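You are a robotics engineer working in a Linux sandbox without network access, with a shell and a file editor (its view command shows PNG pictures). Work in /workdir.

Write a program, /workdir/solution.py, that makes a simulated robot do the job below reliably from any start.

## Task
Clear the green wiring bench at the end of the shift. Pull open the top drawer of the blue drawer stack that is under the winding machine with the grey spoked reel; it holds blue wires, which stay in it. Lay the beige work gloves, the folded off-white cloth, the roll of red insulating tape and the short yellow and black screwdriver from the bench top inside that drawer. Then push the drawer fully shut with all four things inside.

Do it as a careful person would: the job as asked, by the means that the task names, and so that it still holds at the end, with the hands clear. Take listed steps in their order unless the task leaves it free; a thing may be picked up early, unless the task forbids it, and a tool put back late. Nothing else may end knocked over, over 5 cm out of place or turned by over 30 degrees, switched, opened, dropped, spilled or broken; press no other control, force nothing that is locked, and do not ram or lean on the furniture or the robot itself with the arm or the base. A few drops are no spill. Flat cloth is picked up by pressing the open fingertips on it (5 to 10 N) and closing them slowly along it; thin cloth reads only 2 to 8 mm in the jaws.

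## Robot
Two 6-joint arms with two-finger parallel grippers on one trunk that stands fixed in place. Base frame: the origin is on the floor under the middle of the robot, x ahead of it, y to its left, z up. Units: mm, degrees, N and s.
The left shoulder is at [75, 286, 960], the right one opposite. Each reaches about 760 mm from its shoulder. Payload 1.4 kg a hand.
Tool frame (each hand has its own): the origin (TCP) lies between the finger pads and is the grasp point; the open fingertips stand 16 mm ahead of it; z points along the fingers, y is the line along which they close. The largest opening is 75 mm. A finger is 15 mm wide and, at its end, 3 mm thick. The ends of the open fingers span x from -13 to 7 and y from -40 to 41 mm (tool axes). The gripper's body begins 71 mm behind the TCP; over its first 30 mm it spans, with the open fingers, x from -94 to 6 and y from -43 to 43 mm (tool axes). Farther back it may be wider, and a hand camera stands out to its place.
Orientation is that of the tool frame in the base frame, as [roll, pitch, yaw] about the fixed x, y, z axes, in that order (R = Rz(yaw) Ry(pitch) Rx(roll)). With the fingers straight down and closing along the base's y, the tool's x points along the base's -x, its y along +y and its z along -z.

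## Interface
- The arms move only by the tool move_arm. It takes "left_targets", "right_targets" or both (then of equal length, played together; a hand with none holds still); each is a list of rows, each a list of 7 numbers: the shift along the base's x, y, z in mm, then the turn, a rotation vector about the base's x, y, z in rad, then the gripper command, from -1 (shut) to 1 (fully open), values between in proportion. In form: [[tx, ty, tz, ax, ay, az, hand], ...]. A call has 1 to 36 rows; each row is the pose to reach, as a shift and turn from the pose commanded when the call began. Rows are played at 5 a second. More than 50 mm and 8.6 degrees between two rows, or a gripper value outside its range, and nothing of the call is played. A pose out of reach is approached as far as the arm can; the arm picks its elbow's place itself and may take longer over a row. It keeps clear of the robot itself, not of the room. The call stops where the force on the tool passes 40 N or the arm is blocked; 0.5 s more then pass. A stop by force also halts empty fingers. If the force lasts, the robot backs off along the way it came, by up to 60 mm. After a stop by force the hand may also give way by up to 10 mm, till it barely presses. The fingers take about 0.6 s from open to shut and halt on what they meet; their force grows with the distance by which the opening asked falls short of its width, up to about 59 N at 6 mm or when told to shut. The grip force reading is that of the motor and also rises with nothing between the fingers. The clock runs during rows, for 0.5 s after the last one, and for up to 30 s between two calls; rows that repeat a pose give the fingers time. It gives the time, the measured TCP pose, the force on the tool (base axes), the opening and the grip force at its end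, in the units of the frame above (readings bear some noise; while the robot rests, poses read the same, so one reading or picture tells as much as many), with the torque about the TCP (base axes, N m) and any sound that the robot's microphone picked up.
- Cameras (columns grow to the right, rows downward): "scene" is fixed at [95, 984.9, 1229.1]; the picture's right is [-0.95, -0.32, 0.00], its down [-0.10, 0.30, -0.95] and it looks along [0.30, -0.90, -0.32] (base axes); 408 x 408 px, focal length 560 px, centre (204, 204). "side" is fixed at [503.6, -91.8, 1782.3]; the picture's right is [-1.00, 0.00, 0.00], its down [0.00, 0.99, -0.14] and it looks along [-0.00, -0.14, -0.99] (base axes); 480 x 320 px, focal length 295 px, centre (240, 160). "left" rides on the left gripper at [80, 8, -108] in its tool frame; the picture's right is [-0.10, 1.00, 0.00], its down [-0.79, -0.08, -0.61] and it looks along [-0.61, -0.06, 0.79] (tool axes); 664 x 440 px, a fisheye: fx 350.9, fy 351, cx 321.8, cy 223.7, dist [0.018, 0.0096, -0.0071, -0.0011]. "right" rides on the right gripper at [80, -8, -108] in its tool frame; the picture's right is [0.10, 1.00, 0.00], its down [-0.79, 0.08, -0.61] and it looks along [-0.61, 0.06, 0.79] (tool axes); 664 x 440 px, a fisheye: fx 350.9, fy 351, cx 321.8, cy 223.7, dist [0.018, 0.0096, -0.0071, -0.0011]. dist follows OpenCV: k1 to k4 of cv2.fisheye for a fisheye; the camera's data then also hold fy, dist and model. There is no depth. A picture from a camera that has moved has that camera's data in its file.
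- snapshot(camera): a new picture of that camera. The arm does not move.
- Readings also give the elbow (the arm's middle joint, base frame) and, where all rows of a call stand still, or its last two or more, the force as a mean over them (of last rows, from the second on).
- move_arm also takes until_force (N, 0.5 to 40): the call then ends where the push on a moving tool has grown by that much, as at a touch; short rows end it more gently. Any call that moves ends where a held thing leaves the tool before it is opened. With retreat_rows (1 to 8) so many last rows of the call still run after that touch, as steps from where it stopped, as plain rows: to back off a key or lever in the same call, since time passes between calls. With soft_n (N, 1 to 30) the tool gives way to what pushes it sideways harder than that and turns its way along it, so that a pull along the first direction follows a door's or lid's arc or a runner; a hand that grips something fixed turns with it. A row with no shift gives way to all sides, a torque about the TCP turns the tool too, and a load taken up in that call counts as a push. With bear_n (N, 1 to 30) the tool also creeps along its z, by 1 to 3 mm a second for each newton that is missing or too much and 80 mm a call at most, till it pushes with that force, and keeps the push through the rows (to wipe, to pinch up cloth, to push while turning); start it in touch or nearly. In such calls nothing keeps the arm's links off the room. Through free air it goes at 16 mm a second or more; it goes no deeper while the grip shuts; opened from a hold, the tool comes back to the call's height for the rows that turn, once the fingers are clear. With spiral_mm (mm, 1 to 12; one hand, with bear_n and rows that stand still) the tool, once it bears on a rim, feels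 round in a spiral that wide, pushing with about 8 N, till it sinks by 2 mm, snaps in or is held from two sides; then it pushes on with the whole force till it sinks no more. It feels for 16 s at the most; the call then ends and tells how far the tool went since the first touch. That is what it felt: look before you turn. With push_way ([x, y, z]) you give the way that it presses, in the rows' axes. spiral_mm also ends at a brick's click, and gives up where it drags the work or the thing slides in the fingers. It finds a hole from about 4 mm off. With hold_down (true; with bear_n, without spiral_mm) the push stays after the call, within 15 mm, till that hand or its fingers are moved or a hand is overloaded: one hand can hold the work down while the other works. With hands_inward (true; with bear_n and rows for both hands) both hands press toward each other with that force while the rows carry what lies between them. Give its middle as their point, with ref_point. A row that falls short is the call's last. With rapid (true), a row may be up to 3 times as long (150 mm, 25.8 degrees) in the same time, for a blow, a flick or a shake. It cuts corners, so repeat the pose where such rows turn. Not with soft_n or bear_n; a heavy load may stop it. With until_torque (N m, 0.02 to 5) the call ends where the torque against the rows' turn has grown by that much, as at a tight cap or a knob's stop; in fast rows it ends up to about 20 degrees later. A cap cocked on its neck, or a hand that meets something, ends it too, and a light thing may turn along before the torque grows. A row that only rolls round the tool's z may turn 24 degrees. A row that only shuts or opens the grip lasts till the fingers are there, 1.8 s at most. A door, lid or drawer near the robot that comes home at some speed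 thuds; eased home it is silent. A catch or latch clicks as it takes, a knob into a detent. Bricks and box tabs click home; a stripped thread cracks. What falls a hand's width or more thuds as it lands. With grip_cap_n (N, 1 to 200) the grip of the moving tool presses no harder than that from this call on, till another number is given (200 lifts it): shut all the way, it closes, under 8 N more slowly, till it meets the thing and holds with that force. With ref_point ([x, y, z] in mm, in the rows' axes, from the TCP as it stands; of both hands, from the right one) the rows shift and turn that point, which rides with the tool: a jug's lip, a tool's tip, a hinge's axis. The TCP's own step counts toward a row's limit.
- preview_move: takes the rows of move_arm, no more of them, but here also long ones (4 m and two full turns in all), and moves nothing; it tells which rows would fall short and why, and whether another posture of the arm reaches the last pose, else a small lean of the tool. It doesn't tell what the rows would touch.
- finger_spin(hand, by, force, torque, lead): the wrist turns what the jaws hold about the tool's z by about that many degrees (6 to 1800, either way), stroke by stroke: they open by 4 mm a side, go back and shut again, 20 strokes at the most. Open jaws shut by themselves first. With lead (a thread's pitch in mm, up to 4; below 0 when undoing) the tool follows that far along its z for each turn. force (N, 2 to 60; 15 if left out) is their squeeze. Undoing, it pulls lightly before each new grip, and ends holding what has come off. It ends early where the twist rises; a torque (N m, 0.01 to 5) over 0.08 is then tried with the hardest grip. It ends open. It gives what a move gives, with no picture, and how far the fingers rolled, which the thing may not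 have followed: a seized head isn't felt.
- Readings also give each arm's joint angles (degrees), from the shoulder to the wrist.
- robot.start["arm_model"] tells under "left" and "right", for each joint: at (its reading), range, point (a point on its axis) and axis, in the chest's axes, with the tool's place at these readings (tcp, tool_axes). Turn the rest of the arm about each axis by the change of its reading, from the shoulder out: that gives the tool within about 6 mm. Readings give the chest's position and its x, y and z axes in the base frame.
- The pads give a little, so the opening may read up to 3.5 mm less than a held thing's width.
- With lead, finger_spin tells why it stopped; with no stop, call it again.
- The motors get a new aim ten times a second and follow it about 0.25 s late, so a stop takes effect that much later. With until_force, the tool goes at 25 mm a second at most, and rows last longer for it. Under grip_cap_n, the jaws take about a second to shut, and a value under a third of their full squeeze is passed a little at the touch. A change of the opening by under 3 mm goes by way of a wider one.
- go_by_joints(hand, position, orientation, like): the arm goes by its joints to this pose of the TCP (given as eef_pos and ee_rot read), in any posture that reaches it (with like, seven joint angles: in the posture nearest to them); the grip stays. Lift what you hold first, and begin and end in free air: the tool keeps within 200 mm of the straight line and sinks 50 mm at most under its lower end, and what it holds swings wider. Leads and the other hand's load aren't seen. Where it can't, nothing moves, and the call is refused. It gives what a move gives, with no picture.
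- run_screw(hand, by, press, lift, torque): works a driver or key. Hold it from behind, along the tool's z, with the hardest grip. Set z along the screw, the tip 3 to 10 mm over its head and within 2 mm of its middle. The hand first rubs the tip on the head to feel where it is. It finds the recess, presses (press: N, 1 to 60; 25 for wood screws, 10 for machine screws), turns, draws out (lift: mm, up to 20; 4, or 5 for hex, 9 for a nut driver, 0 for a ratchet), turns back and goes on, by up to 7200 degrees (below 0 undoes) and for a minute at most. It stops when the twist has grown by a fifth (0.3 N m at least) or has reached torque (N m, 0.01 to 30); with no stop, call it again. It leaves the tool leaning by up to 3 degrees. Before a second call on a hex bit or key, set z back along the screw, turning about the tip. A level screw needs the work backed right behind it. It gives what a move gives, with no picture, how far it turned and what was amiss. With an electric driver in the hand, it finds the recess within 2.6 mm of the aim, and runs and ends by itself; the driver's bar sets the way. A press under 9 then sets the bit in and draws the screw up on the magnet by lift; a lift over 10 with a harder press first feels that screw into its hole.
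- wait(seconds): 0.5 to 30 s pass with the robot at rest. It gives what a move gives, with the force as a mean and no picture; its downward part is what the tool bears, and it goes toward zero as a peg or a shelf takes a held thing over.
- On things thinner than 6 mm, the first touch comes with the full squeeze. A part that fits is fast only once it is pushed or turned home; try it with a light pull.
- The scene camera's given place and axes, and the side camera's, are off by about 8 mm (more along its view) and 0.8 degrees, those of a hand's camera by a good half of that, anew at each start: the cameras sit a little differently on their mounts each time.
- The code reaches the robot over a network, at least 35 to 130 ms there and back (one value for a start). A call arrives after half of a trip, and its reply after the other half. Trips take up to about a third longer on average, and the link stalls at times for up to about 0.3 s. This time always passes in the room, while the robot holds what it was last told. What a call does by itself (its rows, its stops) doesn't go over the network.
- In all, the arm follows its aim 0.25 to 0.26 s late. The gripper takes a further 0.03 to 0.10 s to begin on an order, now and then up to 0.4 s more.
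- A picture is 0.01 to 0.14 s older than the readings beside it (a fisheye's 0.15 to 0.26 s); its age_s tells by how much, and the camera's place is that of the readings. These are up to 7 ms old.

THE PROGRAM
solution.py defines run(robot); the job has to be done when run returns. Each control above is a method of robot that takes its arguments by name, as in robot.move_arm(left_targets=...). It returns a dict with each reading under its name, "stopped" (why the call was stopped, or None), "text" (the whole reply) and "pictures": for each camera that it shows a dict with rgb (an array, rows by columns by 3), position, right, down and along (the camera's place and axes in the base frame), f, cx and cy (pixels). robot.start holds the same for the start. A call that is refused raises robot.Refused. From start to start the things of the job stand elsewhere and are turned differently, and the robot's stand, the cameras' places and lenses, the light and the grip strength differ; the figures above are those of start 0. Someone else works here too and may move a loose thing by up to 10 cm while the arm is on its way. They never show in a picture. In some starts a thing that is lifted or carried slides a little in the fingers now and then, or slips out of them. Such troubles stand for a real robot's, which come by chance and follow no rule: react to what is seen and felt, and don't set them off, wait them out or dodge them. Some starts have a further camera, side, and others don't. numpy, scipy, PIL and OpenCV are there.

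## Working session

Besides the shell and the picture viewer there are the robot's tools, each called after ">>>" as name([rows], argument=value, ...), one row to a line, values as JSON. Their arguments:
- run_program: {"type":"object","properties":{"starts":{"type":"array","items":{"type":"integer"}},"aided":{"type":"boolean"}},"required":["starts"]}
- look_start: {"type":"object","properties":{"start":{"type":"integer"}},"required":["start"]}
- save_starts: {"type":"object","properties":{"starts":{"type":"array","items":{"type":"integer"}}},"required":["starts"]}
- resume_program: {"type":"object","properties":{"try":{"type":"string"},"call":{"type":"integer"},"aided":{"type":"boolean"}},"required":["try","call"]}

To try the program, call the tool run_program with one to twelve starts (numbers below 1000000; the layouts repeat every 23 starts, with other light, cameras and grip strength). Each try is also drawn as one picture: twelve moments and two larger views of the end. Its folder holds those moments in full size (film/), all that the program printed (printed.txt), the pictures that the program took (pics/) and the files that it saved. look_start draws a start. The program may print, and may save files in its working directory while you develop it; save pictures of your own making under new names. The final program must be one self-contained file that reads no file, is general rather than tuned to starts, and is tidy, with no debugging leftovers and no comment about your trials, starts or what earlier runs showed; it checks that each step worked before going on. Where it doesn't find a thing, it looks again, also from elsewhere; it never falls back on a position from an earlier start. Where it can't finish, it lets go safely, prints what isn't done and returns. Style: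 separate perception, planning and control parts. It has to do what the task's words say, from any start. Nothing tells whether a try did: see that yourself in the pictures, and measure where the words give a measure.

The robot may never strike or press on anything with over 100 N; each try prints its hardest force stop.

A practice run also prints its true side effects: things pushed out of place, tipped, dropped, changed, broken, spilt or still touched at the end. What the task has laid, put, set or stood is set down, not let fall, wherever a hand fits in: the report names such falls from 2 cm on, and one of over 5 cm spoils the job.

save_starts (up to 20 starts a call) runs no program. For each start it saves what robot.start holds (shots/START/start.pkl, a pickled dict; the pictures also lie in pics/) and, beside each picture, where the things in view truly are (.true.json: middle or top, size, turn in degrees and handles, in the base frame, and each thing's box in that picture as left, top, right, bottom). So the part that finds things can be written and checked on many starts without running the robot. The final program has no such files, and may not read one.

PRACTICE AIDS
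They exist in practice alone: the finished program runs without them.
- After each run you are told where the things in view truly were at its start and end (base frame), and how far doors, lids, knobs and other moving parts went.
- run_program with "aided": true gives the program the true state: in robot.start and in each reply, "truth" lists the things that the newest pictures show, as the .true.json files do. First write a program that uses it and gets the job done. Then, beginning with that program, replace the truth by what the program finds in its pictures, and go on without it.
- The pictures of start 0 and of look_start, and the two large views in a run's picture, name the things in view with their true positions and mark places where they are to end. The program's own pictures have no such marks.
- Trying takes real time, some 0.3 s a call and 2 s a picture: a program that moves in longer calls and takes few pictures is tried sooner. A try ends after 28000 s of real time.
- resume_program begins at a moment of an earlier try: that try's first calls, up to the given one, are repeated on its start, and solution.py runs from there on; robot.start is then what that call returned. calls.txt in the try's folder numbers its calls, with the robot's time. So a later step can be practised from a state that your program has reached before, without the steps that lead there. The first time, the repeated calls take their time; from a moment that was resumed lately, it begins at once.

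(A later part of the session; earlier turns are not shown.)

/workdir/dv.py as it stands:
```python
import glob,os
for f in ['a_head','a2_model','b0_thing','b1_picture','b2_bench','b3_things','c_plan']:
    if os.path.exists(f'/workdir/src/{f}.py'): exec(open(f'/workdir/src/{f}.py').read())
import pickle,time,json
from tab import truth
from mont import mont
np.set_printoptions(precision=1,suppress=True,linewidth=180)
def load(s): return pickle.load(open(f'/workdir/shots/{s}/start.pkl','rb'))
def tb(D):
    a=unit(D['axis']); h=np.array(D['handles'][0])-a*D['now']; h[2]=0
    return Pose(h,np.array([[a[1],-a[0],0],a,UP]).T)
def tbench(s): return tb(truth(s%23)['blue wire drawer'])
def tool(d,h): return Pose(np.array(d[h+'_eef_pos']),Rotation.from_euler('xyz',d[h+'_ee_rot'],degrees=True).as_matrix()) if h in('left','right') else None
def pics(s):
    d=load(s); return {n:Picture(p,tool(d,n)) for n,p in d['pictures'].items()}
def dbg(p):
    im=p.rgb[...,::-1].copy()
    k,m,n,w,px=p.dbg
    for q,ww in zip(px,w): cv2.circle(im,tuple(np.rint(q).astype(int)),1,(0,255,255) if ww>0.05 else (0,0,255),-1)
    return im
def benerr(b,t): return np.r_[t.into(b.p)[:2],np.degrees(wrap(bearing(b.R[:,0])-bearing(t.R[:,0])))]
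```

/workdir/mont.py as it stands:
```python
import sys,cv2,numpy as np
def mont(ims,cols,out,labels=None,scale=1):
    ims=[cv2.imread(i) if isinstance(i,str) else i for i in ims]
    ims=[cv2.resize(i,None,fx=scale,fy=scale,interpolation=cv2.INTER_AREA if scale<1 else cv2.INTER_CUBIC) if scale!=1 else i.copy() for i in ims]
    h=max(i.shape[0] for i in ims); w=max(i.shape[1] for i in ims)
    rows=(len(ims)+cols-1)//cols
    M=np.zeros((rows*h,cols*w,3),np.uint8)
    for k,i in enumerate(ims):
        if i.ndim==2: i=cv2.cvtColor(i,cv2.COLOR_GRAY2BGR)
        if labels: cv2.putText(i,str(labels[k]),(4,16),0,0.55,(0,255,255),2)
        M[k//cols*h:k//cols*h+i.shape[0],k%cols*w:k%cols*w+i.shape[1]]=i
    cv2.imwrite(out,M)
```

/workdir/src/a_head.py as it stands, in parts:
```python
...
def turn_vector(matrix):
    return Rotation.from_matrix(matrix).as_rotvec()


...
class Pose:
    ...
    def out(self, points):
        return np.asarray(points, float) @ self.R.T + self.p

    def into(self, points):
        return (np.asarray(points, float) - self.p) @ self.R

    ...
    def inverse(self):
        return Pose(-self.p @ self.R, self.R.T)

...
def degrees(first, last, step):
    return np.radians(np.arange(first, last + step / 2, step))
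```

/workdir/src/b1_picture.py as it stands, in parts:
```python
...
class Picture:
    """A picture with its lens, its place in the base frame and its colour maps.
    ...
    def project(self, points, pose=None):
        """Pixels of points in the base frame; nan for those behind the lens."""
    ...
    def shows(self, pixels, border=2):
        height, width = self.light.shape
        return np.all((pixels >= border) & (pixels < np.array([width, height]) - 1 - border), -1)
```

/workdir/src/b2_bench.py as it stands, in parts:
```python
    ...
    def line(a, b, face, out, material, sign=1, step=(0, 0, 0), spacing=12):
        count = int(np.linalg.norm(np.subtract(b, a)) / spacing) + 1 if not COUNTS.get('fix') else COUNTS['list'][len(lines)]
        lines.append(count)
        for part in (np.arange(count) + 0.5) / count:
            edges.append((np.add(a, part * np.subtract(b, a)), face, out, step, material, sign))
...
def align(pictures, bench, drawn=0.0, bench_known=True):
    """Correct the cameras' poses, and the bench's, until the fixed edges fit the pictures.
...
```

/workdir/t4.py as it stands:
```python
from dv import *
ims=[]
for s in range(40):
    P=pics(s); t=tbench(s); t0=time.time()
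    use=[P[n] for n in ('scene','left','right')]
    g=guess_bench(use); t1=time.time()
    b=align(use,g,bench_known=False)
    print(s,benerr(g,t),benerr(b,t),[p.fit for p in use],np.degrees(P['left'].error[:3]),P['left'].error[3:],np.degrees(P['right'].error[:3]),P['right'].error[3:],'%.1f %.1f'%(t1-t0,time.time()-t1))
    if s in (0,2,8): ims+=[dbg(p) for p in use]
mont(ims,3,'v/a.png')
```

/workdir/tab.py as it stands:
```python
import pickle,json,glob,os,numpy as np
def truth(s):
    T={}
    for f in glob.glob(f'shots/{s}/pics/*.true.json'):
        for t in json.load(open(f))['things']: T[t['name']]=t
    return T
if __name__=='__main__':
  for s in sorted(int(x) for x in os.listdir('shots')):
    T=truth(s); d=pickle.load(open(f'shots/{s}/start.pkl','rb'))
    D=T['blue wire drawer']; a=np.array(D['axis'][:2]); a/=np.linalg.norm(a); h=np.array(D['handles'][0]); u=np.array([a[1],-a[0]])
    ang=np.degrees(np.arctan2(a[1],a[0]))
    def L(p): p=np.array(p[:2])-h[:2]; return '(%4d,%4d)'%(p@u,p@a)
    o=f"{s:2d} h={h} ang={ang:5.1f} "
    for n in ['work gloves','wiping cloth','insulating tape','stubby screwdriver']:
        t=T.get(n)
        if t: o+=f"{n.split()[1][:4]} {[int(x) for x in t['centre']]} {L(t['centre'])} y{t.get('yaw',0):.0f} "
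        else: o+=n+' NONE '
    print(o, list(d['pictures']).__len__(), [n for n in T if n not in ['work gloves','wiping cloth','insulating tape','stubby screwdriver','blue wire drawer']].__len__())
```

View /workdir/v/a.png

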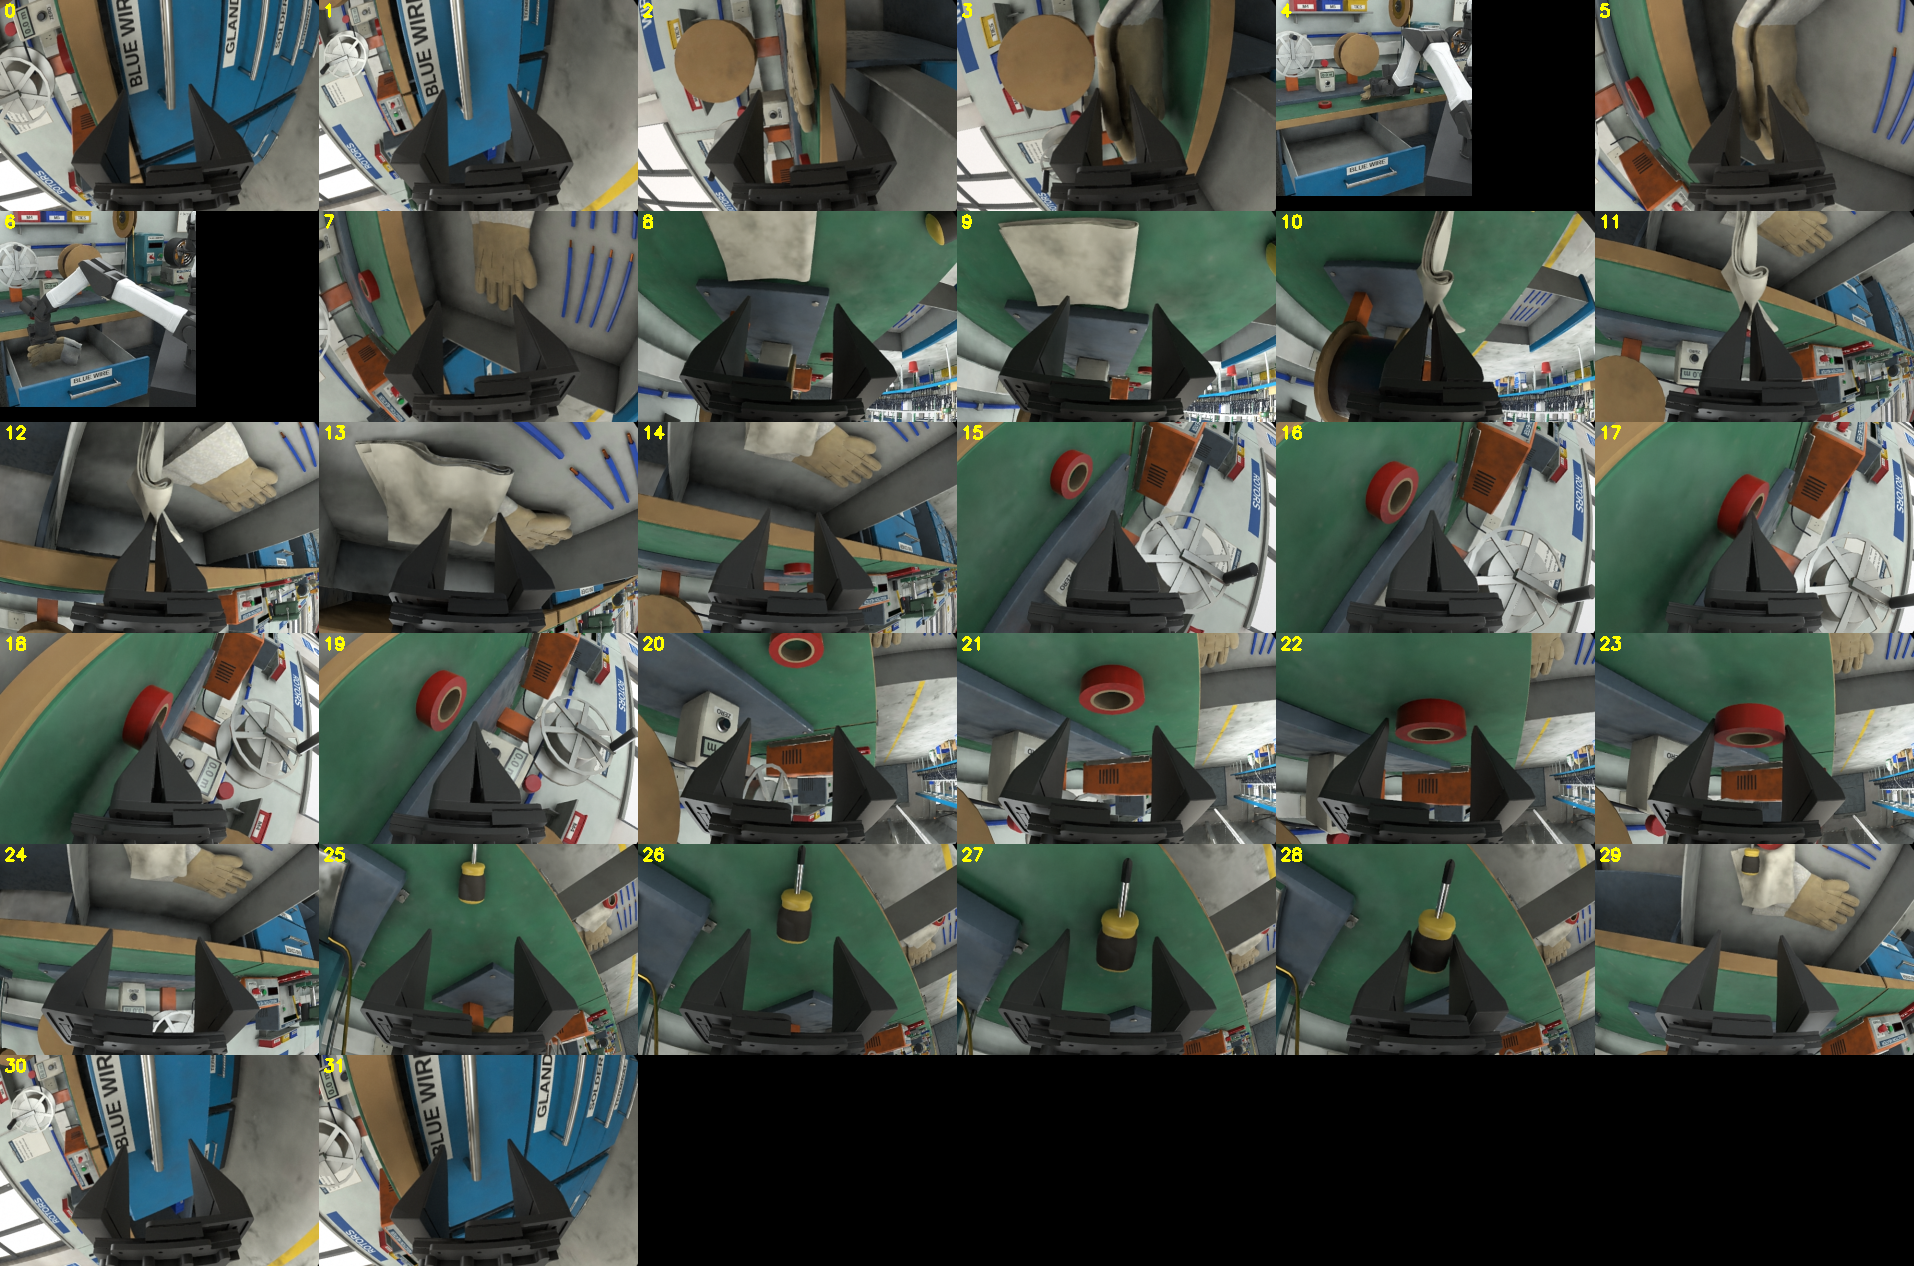

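```bash
cd /workdir && python -c "
import pickle,cv2,numpy as np
from mont import mont
from dv import *
ims=[]
for h in ('left','right'):
    A=np.array([load(s)['pictures'][h]['rgb'] for s in range(40)]).astype(float)
    ims.append(np.clip((np.median(A,0)[...,::-1]/255)**0.6*255,0,255).astype(np.uint8))
for s in (1,2):
  for h in ('left','right'):
    ims.append(np.clip((load(s)['pictures'][h]['rgb'][...,::-1]/255)**0.6*255,0,255).astype(np.uint8))
mont(ims,2,'v/a.png',None,1.2)
for s in range(6):
  for h in ('left','right'):
    d=load(s);p=d['pictures'][h]; P=Picture(p,tool(d,h)); m=P.tool.inverse()@P.given
    print(s,h,p['f'],p['fy'],p['cx'],p['cy'],p['dist'],m.p,np.degrees(turn_vector(m.R)))
"
```

```text
0 left 350.9 351.0 321.8 223.7 [ 0.  0. -0. -0.] [  80.8    7.2 -107.5] [-28.6 -31.2  91.8]
0 right 350.9 351.0 321.8 223.7 [ 0.  0. -0. -0.] [  79.4   -7.7 -107.7] [-30.7 -27.6  81.2]
1 left 350.9 351.0 321.8 223.7 [ 0.  0. -0. -0.] [  80.8    7.1 -107.7] [-28.5 -31.4  91.8]
1 right 350.9 351.0 321.8 223.7 [ 0.  0. -0. -0.] [  79.4   -7.8 -107.9] [-30.6 -27.8  81.1]
2 left 350.9 351.0 321.8 223.7 [ 0.  0. -0. -0.] [  78.9    8.9 -107.4] [-28.5 -31.3  91.7]
2 right 350.9 351.0 321.8 223.7 [ 0.  0. -0. -0.] [  79.7   -8.2 -107.8] [-30.6 -27.8  81.1]
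3 left 350.9 351.0 321.8 223.7 [ 0.  0. -0. -0.] [  81.3    7.4 -107.6] [-28.5 -31.4  91.7]
3 right 350.9 351.0 321.8 223.7 [ 0.  0. -0. -0.] [  79.5   -7.7 -107.8] [-30.6 -27.8  81. ]
4 left 350.9 351.0 321.8 223.7 [ 0.  0. -0. -0.] [  79.4    7.2 -107.4] [-28.4 -31.3  91.8]
4 right 350.9 351.0 321.8 223.7 [ 0.  0. -0. -0.] [  79.5   -7.5 -108. ] [-30.5 -27.7  81.1]
5 left 350.9 351.0 321.8 223.7 [ 0.  0. -0. -0.] [  79.8    9.1 -107.2] [-28.4 -31.4  91.8]
5 right 350.9 351.0 321.8 223.7 [ 0.  0. -0. -0.] [  79.8   -8.2 -107.9] [-30.5 -27.8  81.2]
```

View /workdir/v/a.png

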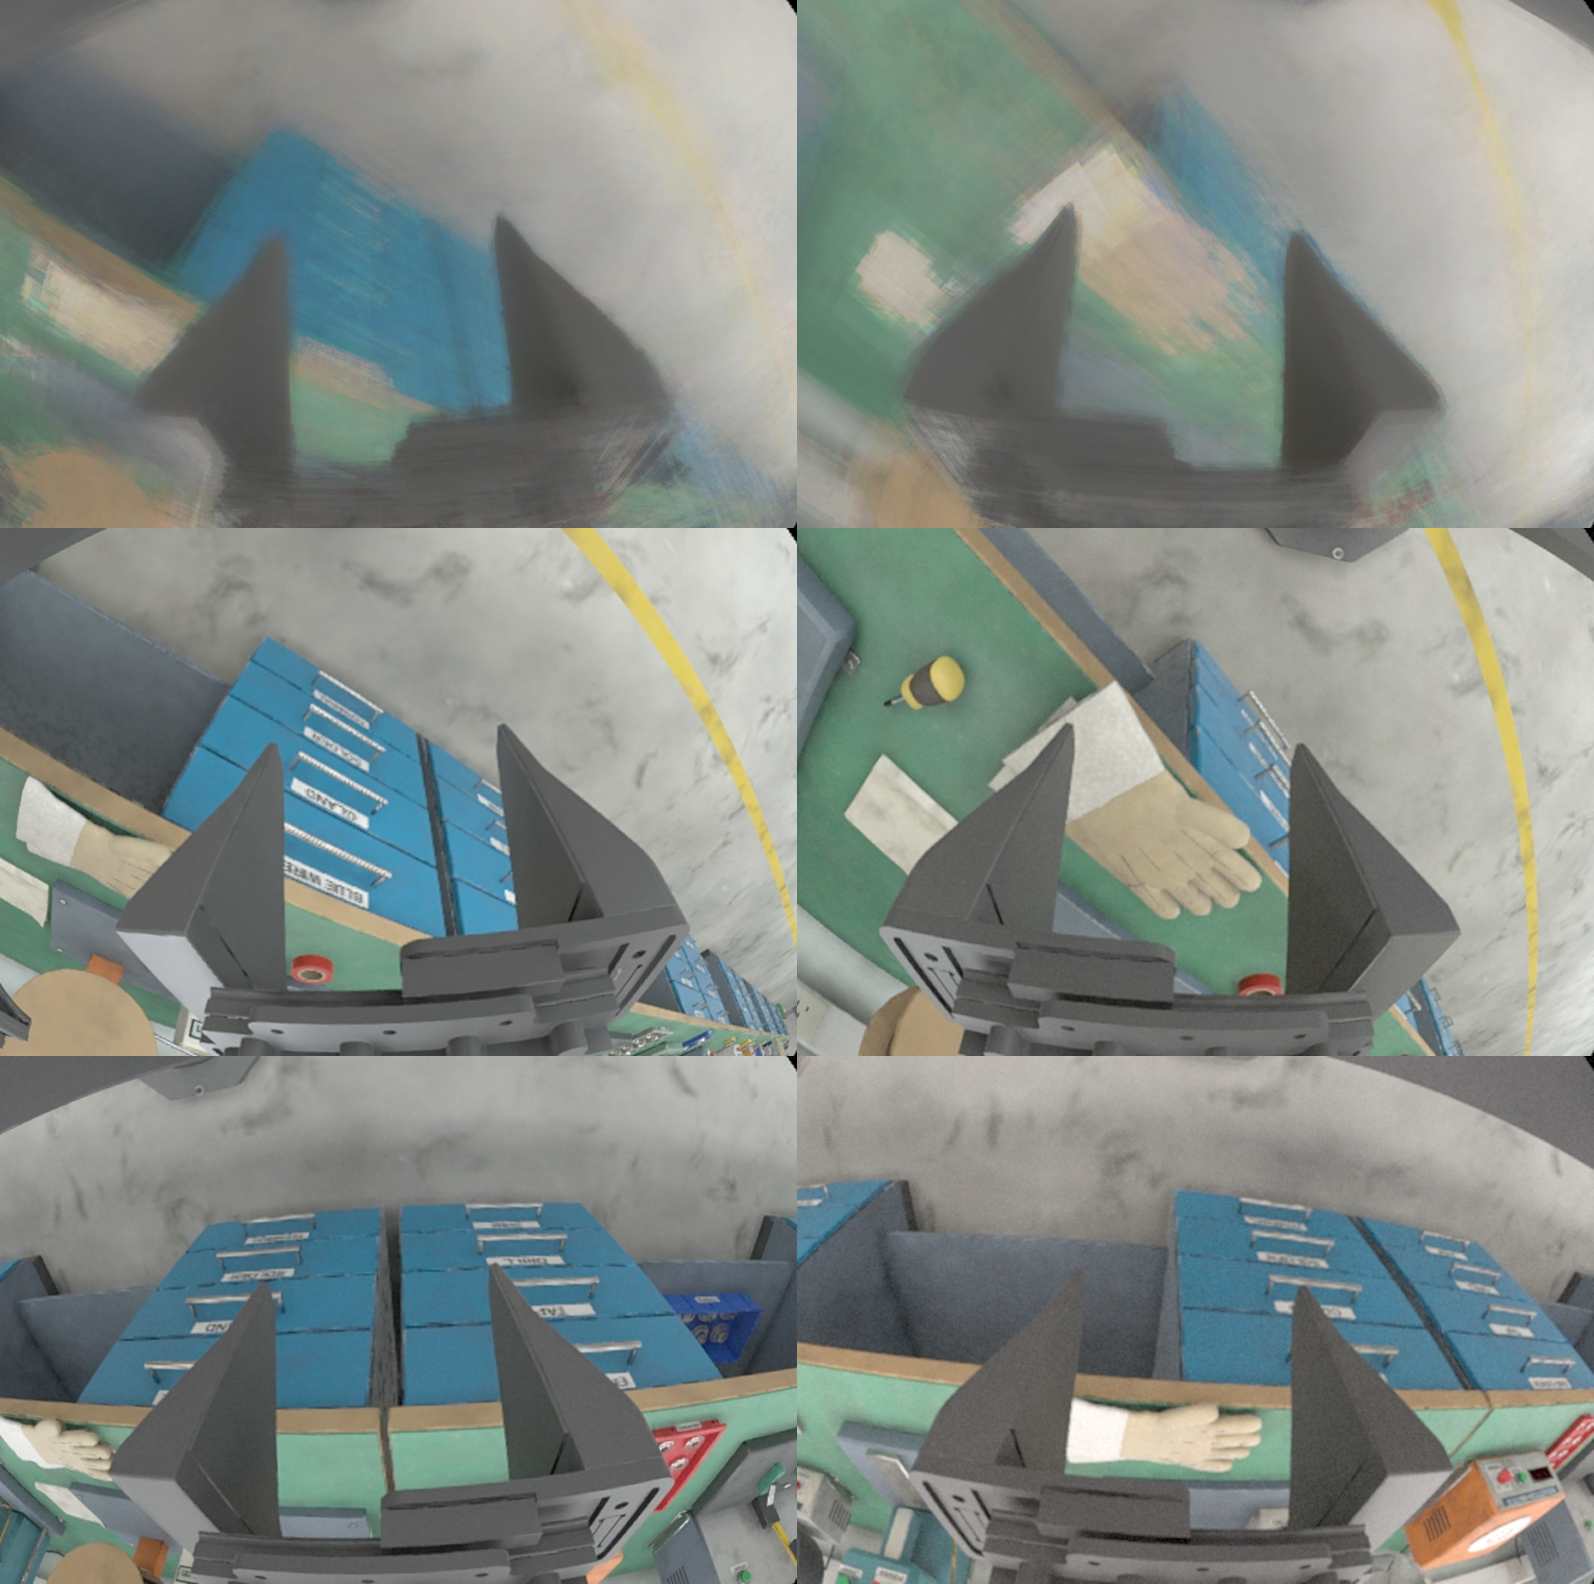

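```bash
cd /workdir && timeout 500 python t4.py; python -c "
from tab import *
for s in range(0,23,3):
    T=truth(s); print(s,[(n,T[n]['size']) for n in ['work gloves','wiping cloth','insulating tape','stubby screwdriver'] if n in T])
T=truth(0)
from dv import *
B=tbench(0)
for n,t in T.items():
    if 'centre' in t: print(n,B.into(t['centre']),t['size'],t.get('foot_top_z'))
    else: print(t)
"
```

```text
0 [-37.5  29.    0.6] [-5.3 12.9  2.2] [267, 224, 197] [-0.8 -2.2  2.9] [ 2.  -5.4  3.7] [ 2.2 -1.5 -1.6] [-3.3  5.5 -2.8] 0.6 0.5
1 [-23.7  -1.1   0.6] [-19.9   9.2   0.6] [294, 193, 143] [ 1.1 -1.8 -2.8] [ 5.1 -1.2 -0.3] [-3.4  4.5  1.6] [-5.6 -3.   3.8] 0.4 0.3
2 [-2.5 -0.5 -0.4] [-7.  10.4 -0.2] [283, 235, 251] [-2.2  0.1  0.8] [ 3.2 -6.5 -9.6] [ 2.8 -2.4  1. ] [-3.7  8.3 -9.7] 0.4 0.3
3 [-24.7 -10.6   0.6] [-8.7  2.5  1.1] [283, 212, 98] [ 4.  -0.2  0.1] [  7.2  -0.2 -15.1] [-3.  -1.2  1.5] [-6.3 -2.   2.1] 0.4 0.2
4 [-23.3   2.8  -0.3] [-10.    7.1   0.8] [262, 184, 166] [ 1.1  2.1 -3.5] [ 3.3  1.2 -3.5] [-0.1  1.5  1.8] [-4.5 -4.2  4.5] 0.4 0.2
5 [-41.  -32.5   1.5] [-12.8   3.9   0.9] [266, 199, 98] [1.2 4.3 0.9] [ 2.8  1.5 -4.3] [ 1.3  0.1 -1.8] [-1.6 -0.9 -1.1] 0.4 0.5
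6 [ 2.5 12.4  1.6] [ 3.6 11.1  1. ] [297, 260, 191] [-1.3 -1.9 -3.7] [ 4.7  0.8 -9.4] [-2.7 -0.   2.8] [-3.6 -2.3 -3.2] 0.5 0.3
7 [-32.2  20.2   3.4] [-6.9  6.   1. ] [279, 189, 150] [-2.   1.2 -1.9] [ 1.9 -0.2  1. ] [ 0.2 -0.1  1.3] [-1.9 -1.   1.4] 0.4 0.2
8 [-15.2  16.6   1.5] [4.5 7.7 0.3] [310, 179, 175] [-0.4  1.7  3.5] [ 1.5 -3.3 -6.9] [-0.3  0.8 -2. ] [-2.3  1.5 -5.2] 0.4 0.3
9 [-15.2  -5.3  -1.3] [-5.2  2.7  0.7] [320, 204, 213] [ 0.5 -1.8 -1.9] [7.7 1.3 3.2] [0.5 1.4 1.8] [-5.8  0.3  2. ] 0.4 0.4
10 [-23.7  20.2   2.5] [-24.    4.7   0.5] [239, 172, 126] [ 5.6  3.9 -0.1] [  1.4   4.6 -13. ] [-0.6  1.2 -4.6] [ 0.2 -4.6  7.4] 0.4 0.2
11 [-24.    3.5   0.6] [-16.4   7.8   0.2] [316, 203, 175] [ 3.9 -1.8 -3.7] [ 0.8  1.  -4.6] [-2.3  2.5  1.3] [ 0.7  0.1 -3.1] 0.4 0.2
12 [-4.2  6.4  1.5] [-5.2  6.   0.7] [263, 237, 163] [-0.4 -3.4 -2.8] [ 6.3  0.3 -4.6] [-0.2 -1.2  4. ] [-3.9  0.7 -0.9] 0.4 1.1
13 [-32.2 -15.2   1.5] [-8.3 -0.2  1.1] [270, 195, 124] [ 2.4  2.  -1.2] [ 2.1  1.1 -2.4] [ 1.2 -0.9  1.9] [-2.2  0.3  7.5] 0.4 0.3
14 [-54.4 -46.    4.4] [-7.2  4.5  1. ] [282, 189, 131] [1.7 2.8 3.3] [ 4.4  5.5 -3.1] [-2.4 -0.3  1.6] [-2.8 -2.7  3.5] 0.4 0.2
15 [-40.  -13.    0.6] [-3.3  6.   0. ] [235, 210, 249] [-0.1  1.1 -1.2] [ 3.1 -6.9 -5.2] [-4.2  0.2  4.2] [-2.6  5.2  1.2] 0.4 1.4
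16 [-6.  29.3  0.6] [-5.5  6.8  0.7] [240, 196, 89] [ 1.4  2.9 -0.4] [ 2.6  2.5 -3.7] [-1.4  1.  -3. ] [-2.9 -0.7 -2.8] 0.4 0.2
17 [-14.8   2.8   1.6] [-7.8  6.3  1.1] [241, 179, 131] [2.4 1.2 1.7] [3.  3.6 0.4] [-0.4  1.4 -1. ] [-2.4 -2.4  1.2] 0.4 0.2
18 [10.  12.5  0.6] [-13.7  -2.5  -0. ] [256, 247, 261] [-0.5 -1.6  0.6] [-0.7 -2.7 -0. ] [-0.2 -2.  -3. ] [ 0.2  8.6 -0.7] 0.4 1.2
19 [-24.7 -10.6   2.5] [-9.4  8.   0.5] [312, 215, 136] [ 0.  -0.6  0.1] [ 6.1  1.3 -2.2] [-1.3  2.4  2.4] [-5.4 -2.4  3.7] 0.4 0.3
20 [-7.8  0.7  0.6] [-7.8  4.3  0.3] [322, 190, 180] [-1.2  0.8 -0.8] [ 3.9 -4.1 -2.6] [-0.5 -1.6 -0.3] [-2.5  1.6 -2.9] 0.4 0.2
21 [-18.7  15.9   2.5] [-8.2 14.5  1.7] [176, 215, 141] [ 1.5 -0.9 -0.3] [  4.3   3.  -14. ] [-1.4  0.9  1.7] [-3.5 -2.6  5. ] 0.4 1.1
22 [-5.7 11.3 -2.2] [0.5 7.9 0.3] [262, 212, 157] [2.4 0.2 4.6] [ 2.1  3.8 -9.7] [-2.  -0.5  3.1] [-3.  -3.7 -2. ] 0.4 0.2
23 [-20.2  11.7   3.5] [2.8 7.  1.4] [253, 209, 126] [-0.9 -1.4  2.2] [ 3.7 -3.2  4.9] [ 2.8 -2.8 -3.2] [-2.   0.5  4.8] 0.4 0.2
24 [-6.   8.1  0.6] [-14.3  12.9   0.3] [265, 239, 133] [ 0.3 -1.7 -2.6] [  5.5   1.1 -16.2] [-3.3  3.2  1.2] [-6.2 -5.1  4.2] 0.4 0.9
25 [-40.   -6.5   1.5] [-15.8   3.3   0.8] [272, 225, 274] [0.4 0.9 0.8] [ 5.5 -2.3 -6.1] [ 1.7 -3.4  1.3] [-5.3  5.2 -1. ] 0.5 0.5
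26 [-20.5  -6.4   1.6] [-11.   12.2   0.8] [268, 221, 59] [ 3.7 -1.5 -0.8] [  3.5   2.5 -10. ] [-2.1  0.7  0. ] [-2.2 -2.8  0.8] 0.4 0.3
27 [-6.  29.3 -0.3] [-14.1   8.4  -0.2] [239, 212, 86] [ 1.6  2.  -3.5] [  3.3   3.7 -12.1] [ 0.4  2.5 -0.4] [-2.2  0.1 -0.9] 0.4 0.3
28 [-19.4  15.9  -0.3] [-9.2 -0.   0.6] [289, 187, 128] [1.7 3.8 0.4] [4.3 3.  0.9] [ 1.1  1.2 -2. ] [-4.5 -3.6  3.4] 0.6 0.3
29 [-2.1 -9.9  1.5] [7.9 8.9 1.4] [290, 242, 111] [-1.2 -2.7 -3.8] [ 6.9  0.4 -4.3] [-1.6  0.8  2.7] [-5.  -1.3 -0.7] 0.4 0.2
30 [ 3.2  2.5 -0.3] [-7.6  3.5  0.3] [255, 205, 112] [-1.6  2.  -1.8] [ 2.7 -0.3 -4.7] [0.6 0.7 0.9] [-2.4 -0.4 -2.1] 0.4 0.2
31 [-32.5   7.8   2.5] [-6.7  8.1  1.1] [238, 193, 163] [2.3 0.9 3.5] [ 2.4  1.9 -7. ] [-1.5  0.8 -1.9] [-3.  -0.6 -2.2] 0.4 0.4
32 [-24.4   3.9   1.5] [-16.5   7.5   0.9] [318, 232, 152] [ 0.1 -1.1 -2.5] [ 5.4 -0.8 -3. ] [-0.3  1.6  1.5] [-4.4 -1.  -0.1] 0.4 0.3
33 [-14.8  29.    4.4] [-18.3   5.2   1.6] [249, 197, 116] [6.2 4.2 0.8] [ 4.   6.4 -9.9] [-1.  -0.9 -1.4] [-2.4 -4.7  6.7] 0.4 0.3
34 [-19.8  -9.9   1.5] [-13.2  -1.6   0.9] [299, 192, 185] [ 3.6 -1.6 -4.2] [4.2 1.3 4.4] [-2.3  2.7  1.5] [-2.2  0.   6.2] 0.4 0.5
35 [-3.9 15.2 -0.4] [-13.2   3.7  -0.1] [258, 229, 192] [-1.5 -2.  -4.3] [ 2.7 -4.8 -3.9] [ 0.1 -0.9  3. ] [-4.   2.9 -2.4] 0.4 0.3
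36 [-32.5  -6.4  -0.4] [-12.2   6.1   1.1] [260, 205, 118] [ 2.1  1.8 -1.4] [  5.8   0.1 -11.8] [ 0.6 -1.9  3.4] [-6.   0.3 -3.6] 0.4 0.2
37 [-27.9  25.1   3.5] [-16.    4.2   0.4] [234, 169, 121] [1.3 3.3 2.7] [ 0.1  3.6 -1.2] [-2.4  1.9  0.3] [ 0.4 -1.4 -0.9] 0.4 0.5
38 [ 4.  -6.5 -2.1] [-13.4   5.5   0.4] [271, 247, 256] [ 1.6  0.6 -1. ] [-1.   0.2 -6.7] [-3.8  0.8  3.8] [0.6 1.8 0.1] 0.5 0.3
39 [-27.9  25.1   3.5] [-14.   11.1   0.9] [230, 191, 127] [1.1 3.6 0.1] [ 2.5  2.3 -5. ] [-0.4  1.8 -3.5] [-1.6 -2.1 -1.9] 0.4 0.3Traceback (most recent call last):
  File "<string>", line 4, in <module>
    T=truth(s); print(s,[(n,T[n]['size']) for n in ['work gloves','wiping cloth','insulating tape','stubby screwdriver'] if n in T])
                            ~~~~^^^^^^^^
KeyError: 'size'
```

```bash
cd /workdir && python -c "
from tab import *
for s in range(0,23,6):
    T=truth(s); print(s,[(n,T[n].get('size')) for n in ['work gloves','wiping cloth','insulating tape','stubby screwdriver'] if n in T])
T=truth(0)
from dv import *
B=tbench(0)
for n,t in T.items():
    if 'centre' in t: print(n,B.into(t['centre']),t.get('size'),t.get('foot_top_z'))
    else: print(t)
for n in ['work gloves','wiping cloth','insulating tape','stubby screwdriver','blue wire drawer']: print(T[n])
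R=pickle.load(open('runs/011_start0/rec.pkl','rb'))
from mont import mont
mont([R[i]['pic']['rgb'][...,::-1] for i in (0,2,9,15,21,26)],2,'v/a.png',None,1.3)
"
```

```text
0 [('work gloves', [270.0, 161.0, 26.0]), ('wiping cloth', None), ('insulating tape', [62.0, 62.0, 19.0]), ('stubby screwdriver', [95.0, 36.0, 33.0])]
6 [('work gloves', [270.0, 161.0, 26.0]), ('wiping cloth', None), ('insulating tape', [62.0, 62.0, 19.0]), ('stubby screwdriver', [95.0, 36.0, 33.0])]
12 [('work gloves', [270.0, 161.0, 26.0]), ('wiping cloth', None), ('insulating tape', [62.0, 62.0, 19.0]), ('stubby screwdriver', [95.0, 36.0, 33.0])]
18 [('work gloves', [270.0, 161.0, 26.0]), ('wiping cloth', None), ('insulating tape', [62.0, 62.0, 19.0]), ('stubby screwdriver', [95.0, 36.0, 33.0])]
blue wire drawer [   0.7 -214.3  641. ] None None
work gloves [-257.4  -73.5  813. ] [270.0, 161.0, 26.0] [800.0, 826.0]
wiping cloth [-420.7 -299.1  803. ] None None
insulating tape [ 13.4 -99.7 809. ] [62.0, 62.0, 19.0] [800.0, 819.0]
stubby screwdriver [-516.9  -77.1  816. ] [95.0, 36.0, 33.0] [800.0, 833.0]
terminal crimper power switch [-639.9 -215.7 1030. ] None None
{'name': 'work gloves', 'centre': [486.0, -228.0, 813.0], 'size': [270.0, 161.0, 26.0], 'yaw': 45.0, 'tilt': 0, 'foot_top_z': [800.0, 826.0], 'box': [36, 182, 178, 308]}
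{'name': 'wiping cloth', 'centre': [530.0, -503.0, 803.0], 'corners': [[531.0, -409.0, 802.0], [439.0, -501.0, 801.0], [530.0, -595.0, 801.0], [621.0, -502.0, 801.0]], 'top_z': 817.0, 'own_corners': [[530.0, -595.0, 801.0], [535.0, -592.0, 803.0], [531.0, -589.0, 804.0], [526.0, -590.0, 806.0]], 'lies_open': 0.27, 'box': [-8, 243, 59, 318]}
{'name': 'insulating tape', 'centre': [696.0, -55.0, 809.0], 'size': [62.0, 62.0, 19.0], 'yaw': 153.0, 'tilt': 0, 'foot_top_z': [800.0, 819.0], 'box': [253, 333, 292, 362]}
{'name': 'stubby screwdriver', 'centre': [305.0, -414.0, 816.0], 'size': [95.0, 36.0, 33.0], 'yaw': 176.0, 'tilt': 0, 'foot_top_z': [800.0, 833.0], 'handles': [[331.0, -415.0, 816.0]], 'box': [-40, 134, 3, 209]}
{'name': 'blue wire drawer', 'centre': [768.0, -145.0, 641.0], 'handles': [[616.0, 6.0, 699.0]], 'moves': 'slides', 'axis': [-0.71, 0.71, 0.0], 'now': 0.0, 'shut_open': [0.0, 400.0], 'box': [163, 170, 385, 341]}
```

View /workdir/v/a.png

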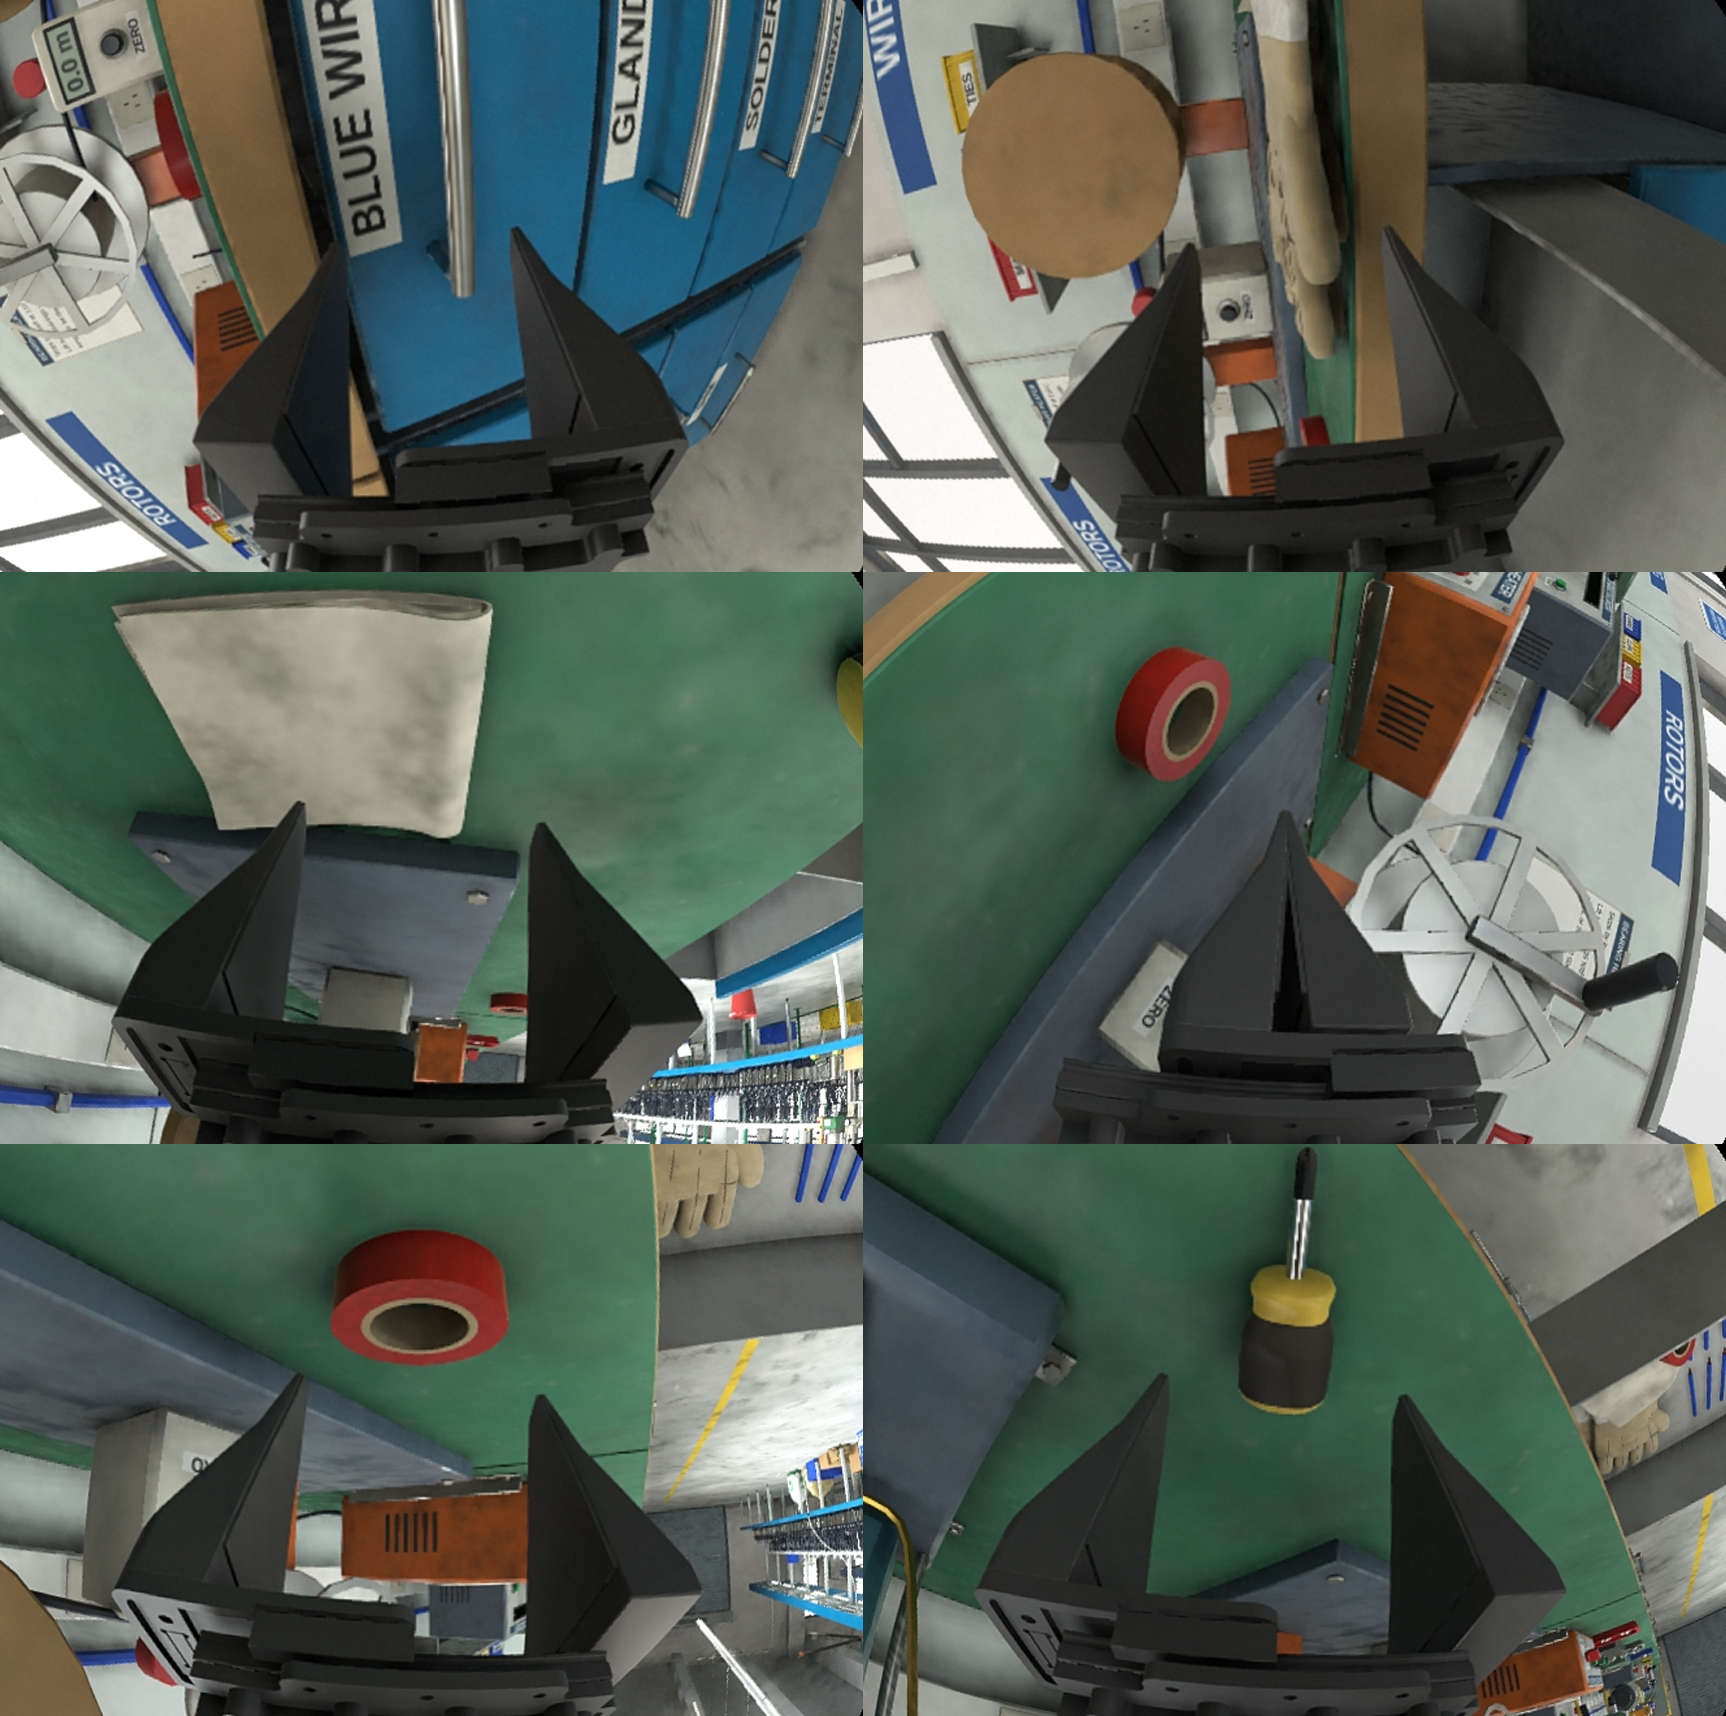

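```bash
cd /workdir && python -c "
from dv import *
R=pickle.load(open('runs/011_start0/rec.pkl','rb'))
for i in (8,9,15,20,25,26,27):
    r=R[i]; P=Picture(r['pic'],tool(r['read'],r['cam'])); m=P.tool.inverse()@P.given; print(i,m.p,np.degrees(turn_vector(m.R)),r['pic']['age_s'])
im=R[26]['pic']['rgb'][...,::-1]
im=np.clip((im/255)**0.55*255,0,255).astype(np.uint8)
c=cv2.resize(im[160:440,70:560],None,fx=3.5,fy=3.5,interpolation=cv2.INTER_CUBIC)
for x in range(80,560,20): cv2.line(c,(int((x-70+.5)*3.5),0),(int((x-70+.5)*3.5),8),(0,255,255)); cv2.putText(c,str(x),(int((x-70)*3.5)-12,22),0,0.4,(0,255,255))
for y in range(180,440,20): cv2.line(c,(0,int((y-160+.5)*3.5)),(8,int((y-160+.5)*3.5)),(0,255,255)); cv2.putText(c,str(y),(10,int((y-160)*3.5)+5),0,0.4,(0,255,255))
cv2.imwrite('v/a.png',c)
"
```

```text
8 [  79.3   -8.3 -107.6] [-30.7 -27.7  81.2] 0.208
9 [  79.5   -7.7 -107.6] [-30.7 -27.8  81.2] 0.21
15 [  79.8   -7.5 -107.5] [-30.6 -27.7  81.2] 0.215
20 [  79.3   -7.9 -107.5] [-30.6 -27.7  81.3] 0.208
25 [  79.4   -7.4 -107.8] [-30.6 -27.6  81.2] 0.239
26 [  79.4   -7.7 -107.7] [-30.6 -27.7  81.2] 0.214
27 [  79.8   -7.5 -107.9] [-30.6 -27.6  81.2] 0.217
```

View /workdir/v/a.png

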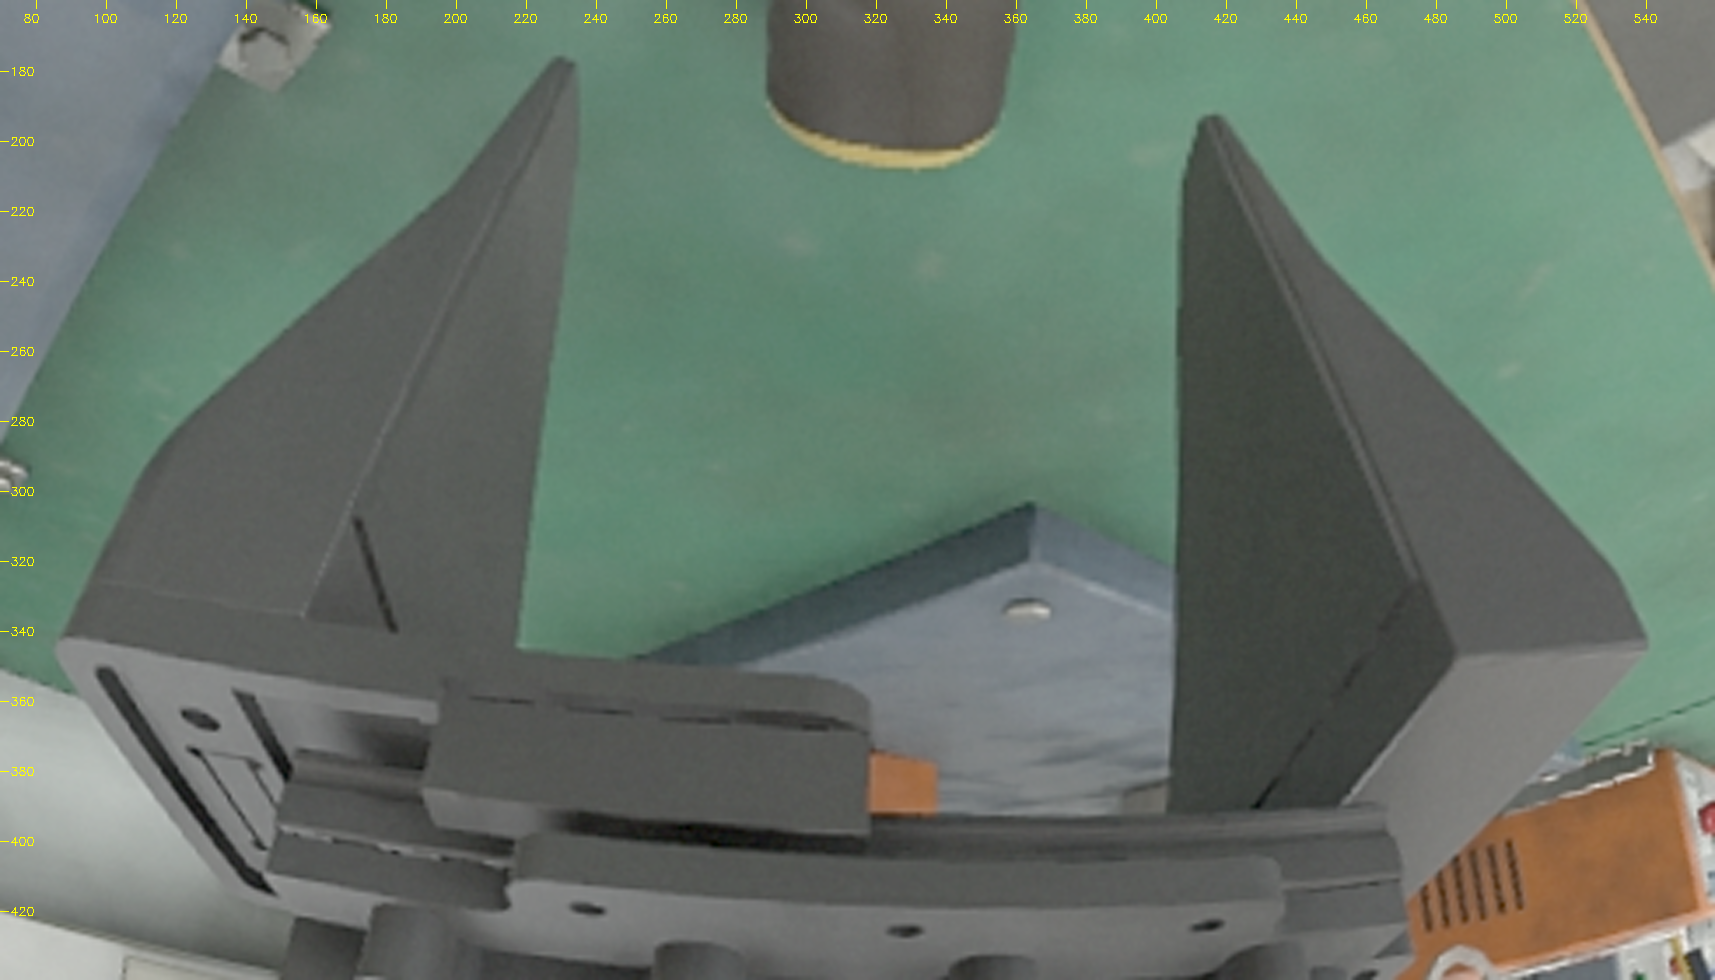

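```bash
cd /workdir && cp -r src src_old2 && cat > t10.py <<'E'
from dv import *
X,Y=np.meshgrid(np.arange(500,-1300,-1.),np.arange(100,-850,-1.))
G=np.stack([X,Y,800+0*X],-1)[::-1]
A=[]
for s in range(40):
    P=pics(s)
    if 'side' not in P: continue
    t=tbench(s); p=P['side']
    align([p],t)
    px=p.project(t.out(G)).astype(np.float32)
    im=cv2.remap(p.rgb,px[...,0],px[...,1],cv2.INTER_LINEAR).astype(np.float16); im[~p.shows(px)]=np.nan
    A.append(im)
print(len(A))
M=np.nan_to_num(np.nanmedian(np.array(A[:18]),0)).astype(np.uint8)[...,::-1].copy()
for x in range(500,-1300,-100): cv2.putText(M,str(x),(500-x,940),0,0.45,(0,255,255)); cv2.line(M,(500-x,943),(500-x,950),(0,255,255))
for y in range(0,-850,-100): cv2.putText(M,str(y),(10,y+849),0,0.45,(0,255,255)); cv2.line(M,(0,y+849),(8,y+849),(0,255,255))
cv2.imwrite('v/a.png',M)
E
python t10.py 2>&1 | tail -2
```

```text
  M=np.nan_to_num(np.nanmedian(np.array(A[:18]),0)).astype(np.uint8)[...,::-1].copy()
40
```

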